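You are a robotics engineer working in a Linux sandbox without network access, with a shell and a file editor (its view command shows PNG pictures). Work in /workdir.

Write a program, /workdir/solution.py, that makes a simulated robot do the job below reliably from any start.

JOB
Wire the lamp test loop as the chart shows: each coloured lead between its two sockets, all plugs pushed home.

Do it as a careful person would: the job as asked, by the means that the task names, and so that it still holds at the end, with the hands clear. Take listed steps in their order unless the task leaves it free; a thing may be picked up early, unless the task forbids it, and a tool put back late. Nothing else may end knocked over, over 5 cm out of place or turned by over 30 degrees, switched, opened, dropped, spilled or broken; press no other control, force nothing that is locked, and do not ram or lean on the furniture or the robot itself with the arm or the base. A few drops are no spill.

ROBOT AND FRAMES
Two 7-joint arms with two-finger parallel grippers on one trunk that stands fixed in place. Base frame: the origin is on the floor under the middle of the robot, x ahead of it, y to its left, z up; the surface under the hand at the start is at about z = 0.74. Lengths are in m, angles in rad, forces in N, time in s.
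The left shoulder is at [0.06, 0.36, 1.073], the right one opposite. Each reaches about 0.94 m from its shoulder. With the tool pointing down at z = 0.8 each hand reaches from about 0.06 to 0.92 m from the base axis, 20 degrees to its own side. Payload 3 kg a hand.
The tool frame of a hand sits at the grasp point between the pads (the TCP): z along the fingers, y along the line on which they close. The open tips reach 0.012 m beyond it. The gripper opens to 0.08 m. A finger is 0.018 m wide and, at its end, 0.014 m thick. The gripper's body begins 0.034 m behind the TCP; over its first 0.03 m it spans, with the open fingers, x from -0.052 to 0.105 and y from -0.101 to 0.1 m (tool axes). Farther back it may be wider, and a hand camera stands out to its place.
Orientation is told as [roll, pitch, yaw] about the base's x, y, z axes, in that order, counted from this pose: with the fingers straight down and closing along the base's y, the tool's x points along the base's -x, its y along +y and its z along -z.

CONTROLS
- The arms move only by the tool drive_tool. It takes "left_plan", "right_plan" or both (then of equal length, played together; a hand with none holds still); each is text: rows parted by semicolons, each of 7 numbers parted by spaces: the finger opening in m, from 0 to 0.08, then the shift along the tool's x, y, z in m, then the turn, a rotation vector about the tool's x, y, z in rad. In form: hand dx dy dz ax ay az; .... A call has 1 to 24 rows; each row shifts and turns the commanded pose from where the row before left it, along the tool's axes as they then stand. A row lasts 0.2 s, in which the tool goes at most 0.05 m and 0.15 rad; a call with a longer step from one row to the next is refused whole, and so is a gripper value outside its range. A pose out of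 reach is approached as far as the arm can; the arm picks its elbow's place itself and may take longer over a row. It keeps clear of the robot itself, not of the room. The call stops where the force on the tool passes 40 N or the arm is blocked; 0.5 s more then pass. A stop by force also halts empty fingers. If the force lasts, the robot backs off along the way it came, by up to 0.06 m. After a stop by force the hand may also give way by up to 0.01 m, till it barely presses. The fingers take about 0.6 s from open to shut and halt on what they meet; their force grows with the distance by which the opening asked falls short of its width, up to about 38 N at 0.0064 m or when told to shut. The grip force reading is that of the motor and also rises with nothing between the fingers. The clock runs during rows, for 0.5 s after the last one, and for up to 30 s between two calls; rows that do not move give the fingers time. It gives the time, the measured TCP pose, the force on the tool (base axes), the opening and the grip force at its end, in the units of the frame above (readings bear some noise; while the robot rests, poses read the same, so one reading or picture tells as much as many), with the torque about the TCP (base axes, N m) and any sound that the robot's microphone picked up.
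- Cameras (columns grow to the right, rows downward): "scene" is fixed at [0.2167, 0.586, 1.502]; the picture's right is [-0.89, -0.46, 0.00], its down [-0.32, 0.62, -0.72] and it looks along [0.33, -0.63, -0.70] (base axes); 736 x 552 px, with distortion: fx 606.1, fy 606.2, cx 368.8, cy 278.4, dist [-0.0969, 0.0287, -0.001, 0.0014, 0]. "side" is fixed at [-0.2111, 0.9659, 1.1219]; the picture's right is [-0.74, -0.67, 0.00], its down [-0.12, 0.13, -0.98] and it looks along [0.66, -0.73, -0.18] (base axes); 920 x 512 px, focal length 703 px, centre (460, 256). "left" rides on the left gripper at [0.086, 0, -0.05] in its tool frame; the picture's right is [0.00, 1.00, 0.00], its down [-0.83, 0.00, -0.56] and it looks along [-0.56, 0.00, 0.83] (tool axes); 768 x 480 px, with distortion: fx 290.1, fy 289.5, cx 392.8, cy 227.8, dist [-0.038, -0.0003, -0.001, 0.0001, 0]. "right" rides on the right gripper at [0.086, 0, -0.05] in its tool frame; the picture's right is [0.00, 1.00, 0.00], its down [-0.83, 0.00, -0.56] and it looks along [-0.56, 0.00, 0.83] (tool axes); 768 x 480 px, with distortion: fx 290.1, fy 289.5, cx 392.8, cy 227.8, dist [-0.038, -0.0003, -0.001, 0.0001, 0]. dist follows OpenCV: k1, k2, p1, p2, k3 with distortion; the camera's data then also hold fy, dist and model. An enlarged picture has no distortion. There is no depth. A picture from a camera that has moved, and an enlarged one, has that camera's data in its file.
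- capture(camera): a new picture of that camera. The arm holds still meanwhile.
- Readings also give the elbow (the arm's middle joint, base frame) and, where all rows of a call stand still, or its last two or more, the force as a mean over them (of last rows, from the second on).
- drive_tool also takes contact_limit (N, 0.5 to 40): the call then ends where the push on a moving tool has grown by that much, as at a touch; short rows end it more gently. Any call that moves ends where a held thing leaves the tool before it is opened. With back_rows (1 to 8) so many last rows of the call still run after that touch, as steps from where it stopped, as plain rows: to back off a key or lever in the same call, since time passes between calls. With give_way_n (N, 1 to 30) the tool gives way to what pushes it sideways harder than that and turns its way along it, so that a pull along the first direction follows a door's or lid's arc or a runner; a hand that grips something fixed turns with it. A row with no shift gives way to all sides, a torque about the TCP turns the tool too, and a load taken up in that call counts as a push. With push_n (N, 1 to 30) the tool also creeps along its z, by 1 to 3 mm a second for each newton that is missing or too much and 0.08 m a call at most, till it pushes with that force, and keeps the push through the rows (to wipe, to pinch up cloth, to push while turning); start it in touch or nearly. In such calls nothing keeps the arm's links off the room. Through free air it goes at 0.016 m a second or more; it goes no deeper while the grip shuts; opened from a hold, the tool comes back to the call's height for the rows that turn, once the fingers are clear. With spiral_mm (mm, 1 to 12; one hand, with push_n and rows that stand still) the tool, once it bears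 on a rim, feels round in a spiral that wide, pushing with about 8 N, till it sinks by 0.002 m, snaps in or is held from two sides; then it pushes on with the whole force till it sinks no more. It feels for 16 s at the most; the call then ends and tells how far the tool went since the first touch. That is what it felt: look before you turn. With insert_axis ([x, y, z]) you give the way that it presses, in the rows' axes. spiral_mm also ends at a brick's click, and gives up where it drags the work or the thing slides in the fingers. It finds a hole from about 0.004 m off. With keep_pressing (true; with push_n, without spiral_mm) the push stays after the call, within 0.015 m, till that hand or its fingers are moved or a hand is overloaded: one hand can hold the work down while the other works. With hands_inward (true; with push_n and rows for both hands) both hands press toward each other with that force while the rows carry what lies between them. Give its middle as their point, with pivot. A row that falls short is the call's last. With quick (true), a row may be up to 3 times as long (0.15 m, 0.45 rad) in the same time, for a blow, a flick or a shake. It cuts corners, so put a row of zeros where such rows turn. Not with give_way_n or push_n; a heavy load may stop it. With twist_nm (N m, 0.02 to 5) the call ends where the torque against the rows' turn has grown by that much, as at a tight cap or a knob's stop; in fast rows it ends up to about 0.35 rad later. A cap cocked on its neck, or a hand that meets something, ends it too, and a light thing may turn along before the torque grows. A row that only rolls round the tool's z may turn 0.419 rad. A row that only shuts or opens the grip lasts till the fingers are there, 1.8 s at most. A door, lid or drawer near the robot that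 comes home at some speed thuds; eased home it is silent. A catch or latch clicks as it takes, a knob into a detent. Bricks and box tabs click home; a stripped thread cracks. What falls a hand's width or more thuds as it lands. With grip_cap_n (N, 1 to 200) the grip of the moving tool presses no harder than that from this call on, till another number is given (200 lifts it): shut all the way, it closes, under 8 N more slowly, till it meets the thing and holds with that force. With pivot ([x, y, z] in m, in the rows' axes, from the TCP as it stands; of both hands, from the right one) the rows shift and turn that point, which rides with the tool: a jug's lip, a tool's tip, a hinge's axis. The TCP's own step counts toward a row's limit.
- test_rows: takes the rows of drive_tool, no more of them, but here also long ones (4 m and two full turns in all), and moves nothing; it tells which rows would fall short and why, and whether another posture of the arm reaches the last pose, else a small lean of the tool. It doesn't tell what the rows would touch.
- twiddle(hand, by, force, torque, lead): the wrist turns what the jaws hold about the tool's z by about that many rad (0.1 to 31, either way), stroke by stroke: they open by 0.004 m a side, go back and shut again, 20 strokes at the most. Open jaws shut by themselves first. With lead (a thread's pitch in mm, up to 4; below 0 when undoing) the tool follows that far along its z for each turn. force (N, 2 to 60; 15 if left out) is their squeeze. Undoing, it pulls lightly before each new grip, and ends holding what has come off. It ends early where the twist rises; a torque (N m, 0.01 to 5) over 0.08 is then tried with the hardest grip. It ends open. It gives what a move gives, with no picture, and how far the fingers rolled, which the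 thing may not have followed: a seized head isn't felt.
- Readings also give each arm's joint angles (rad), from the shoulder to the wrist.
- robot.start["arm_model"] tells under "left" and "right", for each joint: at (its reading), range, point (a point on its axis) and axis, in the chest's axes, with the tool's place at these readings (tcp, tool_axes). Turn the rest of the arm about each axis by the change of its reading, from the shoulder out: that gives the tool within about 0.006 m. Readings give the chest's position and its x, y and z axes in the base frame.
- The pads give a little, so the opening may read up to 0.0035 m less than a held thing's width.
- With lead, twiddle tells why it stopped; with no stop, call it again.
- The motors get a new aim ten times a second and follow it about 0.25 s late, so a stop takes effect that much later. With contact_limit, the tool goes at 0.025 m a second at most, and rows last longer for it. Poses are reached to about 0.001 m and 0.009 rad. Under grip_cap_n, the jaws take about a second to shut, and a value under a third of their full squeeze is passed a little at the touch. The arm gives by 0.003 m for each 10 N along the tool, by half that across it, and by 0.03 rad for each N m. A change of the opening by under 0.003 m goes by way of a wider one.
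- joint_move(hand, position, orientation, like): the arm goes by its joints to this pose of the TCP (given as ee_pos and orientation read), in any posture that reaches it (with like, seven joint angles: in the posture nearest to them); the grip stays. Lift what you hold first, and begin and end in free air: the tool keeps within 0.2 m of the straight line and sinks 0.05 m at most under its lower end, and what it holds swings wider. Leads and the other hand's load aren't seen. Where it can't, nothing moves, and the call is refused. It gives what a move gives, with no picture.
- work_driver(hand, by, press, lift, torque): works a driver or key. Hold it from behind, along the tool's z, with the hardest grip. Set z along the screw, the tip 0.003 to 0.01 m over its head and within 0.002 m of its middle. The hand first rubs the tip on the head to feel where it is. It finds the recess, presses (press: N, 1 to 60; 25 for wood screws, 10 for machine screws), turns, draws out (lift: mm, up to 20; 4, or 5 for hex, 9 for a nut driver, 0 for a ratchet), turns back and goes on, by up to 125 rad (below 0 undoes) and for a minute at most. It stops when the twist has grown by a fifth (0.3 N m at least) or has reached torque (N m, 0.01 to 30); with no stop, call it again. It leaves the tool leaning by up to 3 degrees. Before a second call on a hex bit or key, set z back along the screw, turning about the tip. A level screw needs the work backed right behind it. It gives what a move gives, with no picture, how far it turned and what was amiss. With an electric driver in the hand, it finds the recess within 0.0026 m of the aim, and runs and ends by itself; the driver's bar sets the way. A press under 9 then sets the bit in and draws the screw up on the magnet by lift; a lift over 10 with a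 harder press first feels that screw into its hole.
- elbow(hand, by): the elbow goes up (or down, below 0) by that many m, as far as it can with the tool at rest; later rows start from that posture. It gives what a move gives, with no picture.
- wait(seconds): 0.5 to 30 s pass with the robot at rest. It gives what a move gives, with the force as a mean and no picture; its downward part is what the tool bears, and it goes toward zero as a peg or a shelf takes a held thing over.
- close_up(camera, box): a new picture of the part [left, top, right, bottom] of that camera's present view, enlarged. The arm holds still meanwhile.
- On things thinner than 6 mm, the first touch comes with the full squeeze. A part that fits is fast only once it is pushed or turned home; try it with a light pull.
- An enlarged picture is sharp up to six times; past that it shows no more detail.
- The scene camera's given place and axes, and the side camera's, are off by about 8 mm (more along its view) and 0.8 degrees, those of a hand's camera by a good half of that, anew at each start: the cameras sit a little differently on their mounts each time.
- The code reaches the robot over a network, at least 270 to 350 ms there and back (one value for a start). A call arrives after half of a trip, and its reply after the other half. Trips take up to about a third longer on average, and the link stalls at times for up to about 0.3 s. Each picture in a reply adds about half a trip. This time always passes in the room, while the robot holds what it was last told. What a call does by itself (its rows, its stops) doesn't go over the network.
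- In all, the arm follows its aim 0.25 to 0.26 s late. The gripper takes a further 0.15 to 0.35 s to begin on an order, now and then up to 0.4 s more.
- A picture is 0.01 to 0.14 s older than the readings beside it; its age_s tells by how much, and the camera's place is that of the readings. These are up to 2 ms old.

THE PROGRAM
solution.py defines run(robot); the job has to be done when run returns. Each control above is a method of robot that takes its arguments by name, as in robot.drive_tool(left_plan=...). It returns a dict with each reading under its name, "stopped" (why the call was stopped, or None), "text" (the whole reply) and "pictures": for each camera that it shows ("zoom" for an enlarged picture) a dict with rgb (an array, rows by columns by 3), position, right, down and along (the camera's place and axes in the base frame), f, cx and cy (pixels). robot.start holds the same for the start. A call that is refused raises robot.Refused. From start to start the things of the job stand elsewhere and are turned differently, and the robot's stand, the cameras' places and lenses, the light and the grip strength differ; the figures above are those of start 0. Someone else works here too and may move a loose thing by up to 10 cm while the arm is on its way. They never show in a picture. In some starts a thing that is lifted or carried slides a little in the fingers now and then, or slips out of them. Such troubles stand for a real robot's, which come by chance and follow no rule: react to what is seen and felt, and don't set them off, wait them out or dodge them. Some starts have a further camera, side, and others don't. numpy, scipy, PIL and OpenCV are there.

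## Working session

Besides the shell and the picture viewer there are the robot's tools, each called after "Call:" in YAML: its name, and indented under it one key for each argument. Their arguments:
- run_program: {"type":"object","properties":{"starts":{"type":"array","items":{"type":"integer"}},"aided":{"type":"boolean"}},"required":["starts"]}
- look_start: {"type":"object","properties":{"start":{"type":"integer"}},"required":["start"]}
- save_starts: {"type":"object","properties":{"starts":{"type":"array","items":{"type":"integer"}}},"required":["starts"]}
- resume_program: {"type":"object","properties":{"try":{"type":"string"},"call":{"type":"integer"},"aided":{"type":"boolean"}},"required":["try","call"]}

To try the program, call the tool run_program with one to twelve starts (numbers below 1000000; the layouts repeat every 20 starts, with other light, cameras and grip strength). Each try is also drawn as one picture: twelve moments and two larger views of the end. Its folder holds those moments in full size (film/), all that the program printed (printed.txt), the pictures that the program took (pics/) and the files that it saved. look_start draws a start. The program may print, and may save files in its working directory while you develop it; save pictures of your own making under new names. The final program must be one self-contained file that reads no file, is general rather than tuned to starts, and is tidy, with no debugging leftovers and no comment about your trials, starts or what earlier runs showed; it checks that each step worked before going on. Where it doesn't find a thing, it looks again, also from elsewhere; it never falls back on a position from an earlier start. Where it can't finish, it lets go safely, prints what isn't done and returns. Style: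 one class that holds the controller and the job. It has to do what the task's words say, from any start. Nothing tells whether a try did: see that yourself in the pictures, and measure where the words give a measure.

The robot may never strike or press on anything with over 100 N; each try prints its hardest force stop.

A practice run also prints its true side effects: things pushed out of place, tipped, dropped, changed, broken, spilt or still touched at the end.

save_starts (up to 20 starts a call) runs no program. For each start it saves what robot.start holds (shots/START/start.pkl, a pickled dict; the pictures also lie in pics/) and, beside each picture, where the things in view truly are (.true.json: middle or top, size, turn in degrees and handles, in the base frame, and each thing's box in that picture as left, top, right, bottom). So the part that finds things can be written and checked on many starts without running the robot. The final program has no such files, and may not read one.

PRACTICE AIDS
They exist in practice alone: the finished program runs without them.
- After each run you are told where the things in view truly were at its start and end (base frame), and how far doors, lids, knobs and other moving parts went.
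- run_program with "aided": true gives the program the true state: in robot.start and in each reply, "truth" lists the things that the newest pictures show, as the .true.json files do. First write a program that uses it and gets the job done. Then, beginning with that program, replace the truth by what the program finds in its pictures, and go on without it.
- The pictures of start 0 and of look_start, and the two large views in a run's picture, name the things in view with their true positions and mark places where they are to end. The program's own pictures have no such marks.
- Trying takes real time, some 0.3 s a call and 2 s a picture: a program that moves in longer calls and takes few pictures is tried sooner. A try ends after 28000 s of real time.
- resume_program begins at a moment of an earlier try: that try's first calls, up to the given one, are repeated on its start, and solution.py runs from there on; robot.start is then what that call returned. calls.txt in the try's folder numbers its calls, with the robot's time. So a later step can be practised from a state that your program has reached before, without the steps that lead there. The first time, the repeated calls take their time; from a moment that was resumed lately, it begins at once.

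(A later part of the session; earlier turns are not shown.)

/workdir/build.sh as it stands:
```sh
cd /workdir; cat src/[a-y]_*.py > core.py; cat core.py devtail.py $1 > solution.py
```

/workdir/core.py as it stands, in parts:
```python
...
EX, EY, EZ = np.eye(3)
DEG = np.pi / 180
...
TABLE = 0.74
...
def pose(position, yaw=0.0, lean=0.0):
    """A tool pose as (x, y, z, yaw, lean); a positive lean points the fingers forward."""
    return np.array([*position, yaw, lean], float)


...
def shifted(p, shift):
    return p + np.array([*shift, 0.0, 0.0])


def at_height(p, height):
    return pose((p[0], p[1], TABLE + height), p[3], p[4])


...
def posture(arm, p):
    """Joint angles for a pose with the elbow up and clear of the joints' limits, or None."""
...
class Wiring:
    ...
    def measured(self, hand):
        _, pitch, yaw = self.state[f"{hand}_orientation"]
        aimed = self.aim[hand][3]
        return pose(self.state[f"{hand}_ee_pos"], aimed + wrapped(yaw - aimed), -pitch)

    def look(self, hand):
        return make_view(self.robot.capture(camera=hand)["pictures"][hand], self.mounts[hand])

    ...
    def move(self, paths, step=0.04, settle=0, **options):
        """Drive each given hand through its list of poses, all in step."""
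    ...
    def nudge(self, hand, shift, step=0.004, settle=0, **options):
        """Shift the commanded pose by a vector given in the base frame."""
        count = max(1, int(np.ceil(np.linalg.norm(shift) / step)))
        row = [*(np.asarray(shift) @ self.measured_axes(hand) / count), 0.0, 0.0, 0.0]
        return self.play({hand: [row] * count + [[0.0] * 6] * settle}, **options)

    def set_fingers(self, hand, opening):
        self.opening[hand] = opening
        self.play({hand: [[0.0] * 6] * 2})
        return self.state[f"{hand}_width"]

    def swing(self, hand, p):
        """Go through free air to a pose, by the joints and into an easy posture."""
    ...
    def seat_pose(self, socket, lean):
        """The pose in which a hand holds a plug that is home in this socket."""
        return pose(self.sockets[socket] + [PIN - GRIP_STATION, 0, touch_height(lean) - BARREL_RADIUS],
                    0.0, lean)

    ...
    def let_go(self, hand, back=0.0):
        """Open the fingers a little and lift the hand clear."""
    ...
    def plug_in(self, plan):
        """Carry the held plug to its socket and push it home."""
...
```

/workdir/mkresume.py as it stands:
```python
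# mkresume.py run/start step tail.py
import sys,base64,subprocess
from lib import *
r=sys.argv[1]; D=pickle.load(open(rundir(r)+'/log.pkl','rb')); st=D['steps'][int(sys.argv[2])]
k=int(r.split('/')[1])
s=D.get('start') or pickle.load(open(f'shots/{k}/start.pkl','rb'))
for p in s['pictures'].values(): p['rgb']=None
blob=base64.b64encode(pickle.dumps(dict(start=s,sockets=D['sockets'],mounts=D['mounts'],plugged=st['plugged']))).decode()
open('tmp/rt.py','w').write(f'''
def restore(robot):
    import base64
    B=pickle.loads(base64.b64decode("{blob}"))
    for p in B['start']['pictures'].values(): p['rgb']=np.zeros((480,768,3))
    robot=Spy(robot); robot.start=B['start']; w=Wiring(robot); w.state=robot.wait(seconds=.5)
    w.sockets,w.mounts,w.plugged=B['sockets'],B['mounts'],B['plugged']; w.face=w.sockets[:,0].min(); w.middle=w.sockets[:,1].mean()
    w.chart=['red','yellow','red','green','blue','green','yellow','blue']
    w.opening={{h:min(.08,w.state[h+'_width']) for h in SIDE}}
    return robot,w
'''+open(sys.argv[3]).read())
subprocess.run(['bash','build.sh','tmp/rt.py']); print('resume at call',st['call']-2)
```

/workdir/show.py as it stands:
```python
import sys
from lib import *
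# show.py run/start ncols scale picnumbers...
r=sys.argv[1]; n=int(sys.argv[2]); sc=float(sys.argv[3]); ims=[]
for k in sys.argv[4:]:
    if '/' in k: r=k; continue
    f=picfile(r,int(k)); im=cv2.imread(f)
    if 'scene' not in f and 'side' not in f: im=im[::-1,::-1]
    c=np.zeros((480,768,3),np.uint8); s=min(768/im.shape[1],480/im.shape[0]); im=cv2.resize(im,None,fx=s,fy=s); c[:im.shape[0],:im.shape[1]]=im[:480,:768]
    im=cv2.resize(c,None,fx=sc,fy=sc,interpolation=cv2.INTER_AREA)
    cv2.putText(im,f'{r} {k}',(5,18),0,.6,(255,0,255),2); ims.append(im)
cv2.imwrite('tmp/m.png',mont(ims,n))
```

View /workdir/tmp/m.png

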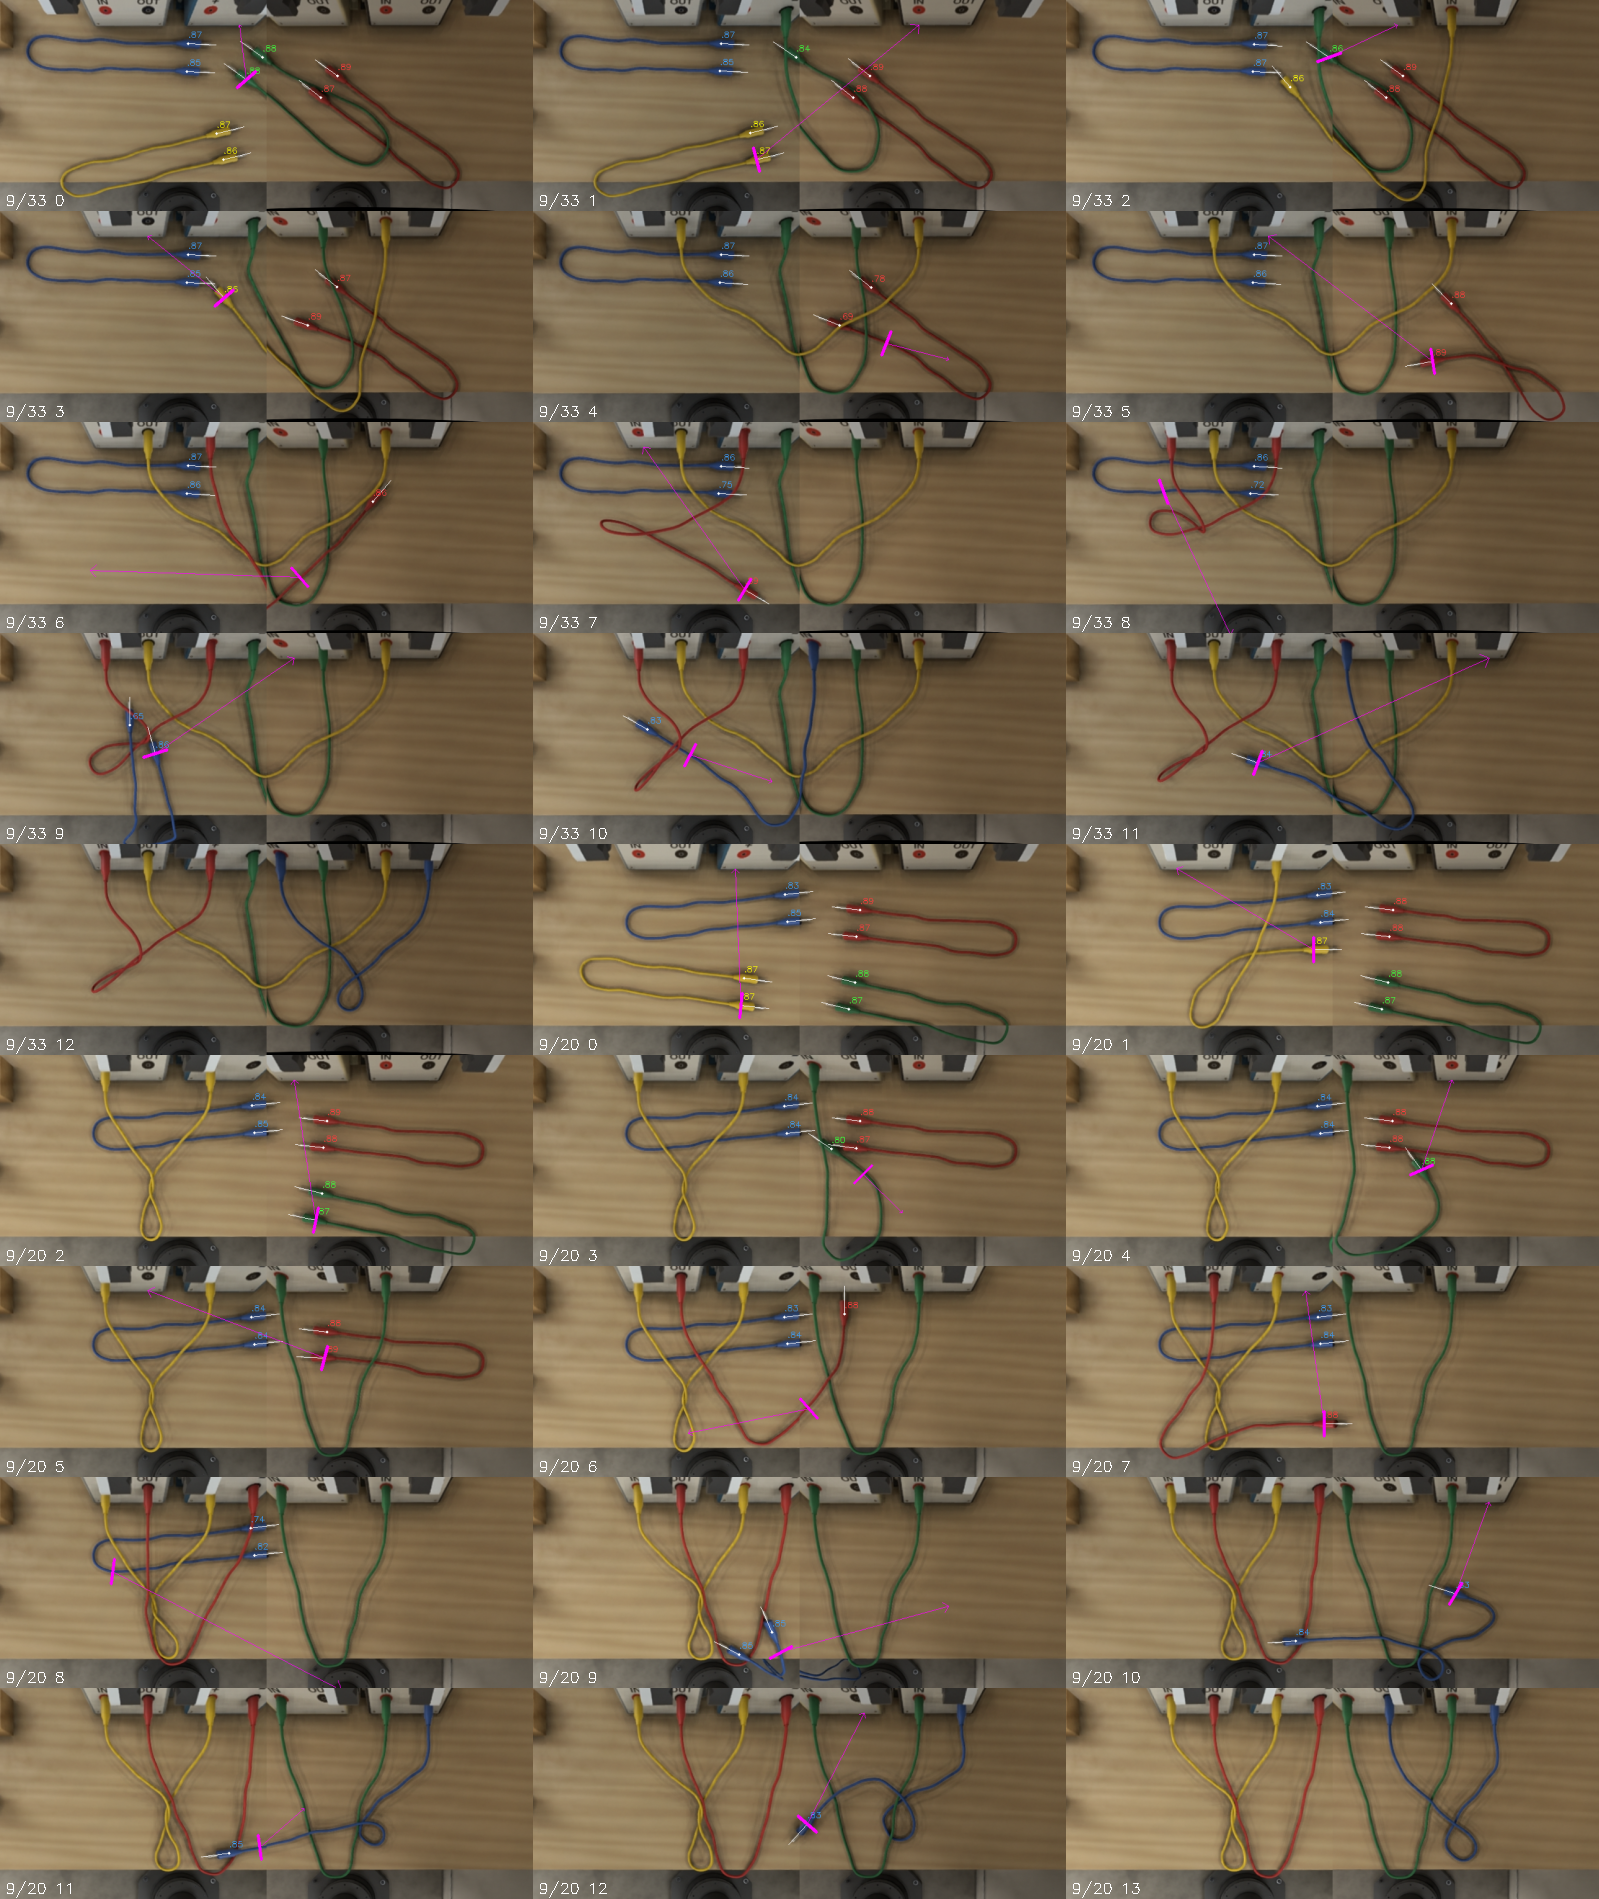

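```bash
cd /workdir && cat > tail_x.py <<'E'
def run(robot):
    robot,w=restore(robot); h='right'; s=w.sockets[4]
    w.swing('left',pose((w.face-.22,s[1]+.45,TABLE+.25),-75*DEG,50*DEG))
    seat=w.seat_pose(4,15*DEG)
    w.swing(h,at_height(seat,.13)); w.opening[h]=.025
    w.move({h:[shifted(seat,[-.004,0,.02]),seat]},step=.01,settle=1,contact_limit=8); w.set_fingers(h,0.0)
    for _ in range(3): w.nudge(h,-.004*EX,step=.001,settle=2)
    w.nudge(h,-.03*EX,step=.003)
    w.plugged.discard(4)
    top=pose((w.face-.06,s[1]-.22,TABLE+.55),0,15*DEG); print(posture(w.arms[h],top))
    w.move({h:[at_height(w.measured(h),.15),(at_height(w.measured(h),.15)+3*top)/4]},step=.02,settle=1); w.look('left')
    w.move({h:[top]},step=.008,settle=5); w.look('left'); robot.capture(camera='scene')
    low=at_height(shifted(seat,-.05*EX),.13)
    w.move({h:[(top+low)/2]},step=.015); w.look('left')
    w.move({h:[low]},step=.015); w.look('left')
    g=SimpleNamespace(hand=h,along=0,pose=w.measured(h))
    w.plug_in(SimpleNamespace(grip=g,socket=4)); w.let_go(h,.008); w.look('left')
    print(' '*2600)
E
python3 mkresume.py 9/30 18 tail_x.py
```

```text
resume at call 339
```

Call:
resume_program:
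  try: "009_start30"
  call: 339

```text
start 30: the program ran to its end; ended at 854 s after 29 calls; force stops 0; side effects: none; picture: runs/013_start30/film.png
truly, at the start (base frame, m): red test lead middle [0.713, -0.272, 0.743]; red banana plug middle [0.713, -0.116, 0.746], turned 85.0 degrees; red banana plug middle [0.756, -0.122, 0.746], turned 64.0 degrees; yellow test lead middle [0.556, 0.225, 0.742]; yellow banana plug middle [0.564, 0.069, 0.746], turned 155.0 degrees; yellow banana plug middle [0.607, 0.078, 0.746], turned 123.0 degrees; blue test lead middle [0.731, 0.255, 0.743]; blue banana plug middle [0.721, 0.106, 0.746], turned 89.0 degrees; blue banana plug middle [0.765, 0.1, 0.746], turned 89.0 degrees; green test lead middle [0.607, -0.199, 0.743]; green banana plug middle [0.61, -0.043, 0.746], turned 83.0 degrees; green banana plug middle [0.654, -0.05, 0.746], turned 57.0 degrees; brown bulb holder middle [0.64, 0.395, 0.765], turned 90.0 degrees; opal round bulb middle [0.78, 0.384, 0.783], turned 90.0 degrees; black bulb holder middle [0.64, 0.465, 0.765], turned 90.0 degrees; amber round bulb middle [0.78, 0.456, 0.783], turned 90.0 degrees
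truly, at the end (base frame, m): red test lead middle [0.638, 0.115, 0.761]; red banana plug middle [0.776, 0.192, 0.782], turned -98.0 degrees; red banana plug middle [0.776, 0.044, 0.782], turned 174.0 degrees; yellow test lead middle [0.665, -0.06, 0.758]; yellow banana plug middle [0.776, -0.252, 0.782], turned -101.0 degrees; yellow banana plug middle [0.776, 0.132, 0.782], turned -106.0 degrees; blue test lead middle [0.666, -0.259, 0.77]; blue banana plug middle [0.776, -0.104, 0.782], turned 63.0 degrees; blue banana plug middle [0.636, -0.26, 0.746], turned -137.0 degrees; green test lead middle [0.628, -0.085, 0.756]; green banana plug middle [0.776, -0.016, 0.782], turned 45.0 degrees; green banana plug middle [0.776, -0.164, 0.782], turned 42.0 degrees; brown bulb holder middle [0.64, 0.395, 0.765], turned 90.0 degrees; black bulb holder middle [0.64, 0.465, 0.765], turned 90.0 degrees; opal round bulb middle [0.78, 0.384, 0.783], turned 90.0 degrees; cream bulb holder middle [0.64, 0.535, 0.765], turned 90.0 degrees
```

```bash
cd /workdir; cut -c1-190 runs/013_start30/printed.txt | head -40; ls runs/013_start30/pics | tail -20 | tr '\n' ' '; python3 show.py 13/30 3 .65 1 2 3 4 5 7
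```

```text
  #1 wait t=788.8   
  #2 joint t=793.3 l [0.5644, 0.3459, 0.9898] o[  0 -50 -74] F[-0.2, 0.2, -0.1] w0.0169 e0.3795   
  #3 joint t=796.4 r [0.7671, -0.1043, 0.8707] o[  0 -15   0] F[0.2, 0.0, 0.4] w0.0255 e-0.2599   
  #4 drive t=800.7 r [0.7654, -0.1045, 0.7898] o[  0 -15   0] F[0.1, -0.4, 0.1] w0.0255 e-0.2457 {'contact_limit': 8}  
  #5 drive t=802.6 r [0.7654, -0.1044, 0.79] o[  0 -15   0] F[-0.9, -1.2, -0.4] w0.0116 e-0.2457   
  #6 drive t=804.7 r [0.7645, -0.1042, 0.7897] o[  0 -15   0] F[7.6, 2.0, -0.2] w0.0116 e-0.2462   
  #7 drive t=806.8 r [0.7584, -0.1041, 0.7899] o[  0 -15   0] F[1.9, 0.2, -0.4] w0.0116 e-0.2475   
  #8 drive t=808.9 r [0.7545, -0.1043, 0.7897] o[  0 -15   0] F[2.6, -0.7, 0.5] w0.0116 e-0.2478   
  #9 drive t=811.8 r [0.7236, -0.1046, 0.7903] o[  0 -15   0] F[0.2, 0.8, -0.6] w0.0115 e-0.2486   ['heard: pop']
[ 0.0584  0.2101 -0.0003  1.311  -0.0153  1.3594  0.0595]
  #10 drive t=817.6 r [0.7254, -0.2663, 1.192] o[  0 -15   0] F[0.7, 0.7, -0.1] w0.0115 e-0.336   
  #11 pic1 left
  #12 drive t=823.1 r [0.7247, -0.323, 1.289] o[  0 -15   0] F[0.1, -0.3, 0.0] w0.0115 e-0.3478   
  #13 pic2 left
  #14 pic3 scene
  #15 drive t=828.3 r [0.7199, -0.2141, 1.0797] o[  0 -15   1] F[-0.1, 0.6, -0.3] w0.0115 e-0.3217   
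  #16 pic4 left
  #17 drive t=833.0 r [0.7171, -0.1019, 0.8708] o[  0 -15   0] F[-0.1, -1.3, 0.2] w0.0115 e-0.262   
  #18 pic5 left
  #19 drive t=834.7 r [0.7172, -0.1019, 0.8695] o[  0 -15   0] F[-0.3, -0.8, -0.4] w0.0115 e-0.262   
  #20 drive t=835.8 r [0.7169, -0.1048, 0.8703] o[  0 -15   0] F[0.6, 0.3, -0.1] w0.0115 e-0.2596   
  #21 drive t=838.3 r [0.717, -0.1044, 0.7895] o[  0 -15   0] F[0.1, 0.0, 0.6] w0.0115 e-0.2452   
  #22 drive t=840.3 r [0.7373, -0.104, 0.7899] o[  0 -15   0] F[-0.7, -0.7, -0.1] w0.0115 e-0.2475   
  #23 pic6 right
   socket None [ 0.1593  0.0226 -0.0615  2.     -1.    ]
  #24 drive t=841.9 r [0.7373, -0.104, 0.79] o[  0 -15   0] F[-0.9, 0.2, 0.9] w0.0115 e-0.2475   
  #25 drive t=845.7 r [0.7605, -0.1042, 0.7899] o[  0 -15   0] F[1.7, 0.5, -1.2] w0.0115 e-0.2495 {'contact_limit': 6} STOP r14: touch 
  #26 drive t=849.3 r [0.7657, -0.1038, 0.7898] o[  0 -15   0] F[0.0, -1.1, 0.6] w0.0115 e-0.2508 {'contact_limit': 20} STOP r13: touch ['heard: snap']
   seated True [-0.9407  0.2226 -0.1615 -2.     -5.    ]
  #27 drive t=851.1 r [0.7665, -0.1036, 0.7898] o[  0 -15   0] F[-0.1, -0.2, -0.2] w0.0256 e-0.2508   
  #28 drive t=853.2 r [0.7581, -0.1038, 0.8909] o[  0 -15   0] F[0.0, 0.5, 0.4] w0.0256 e-0.2634   
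  #29 pic7 left
                                                                                                                                                                                              
401_left.json 401_left.png 403_left.json 403_left.png 404_scene.json 404_scene.png 406_left.json 406_left.png 408_left.json 408_left.png 413_zoom.json 413_zoom.png 419_left.json 419_left.png 
```

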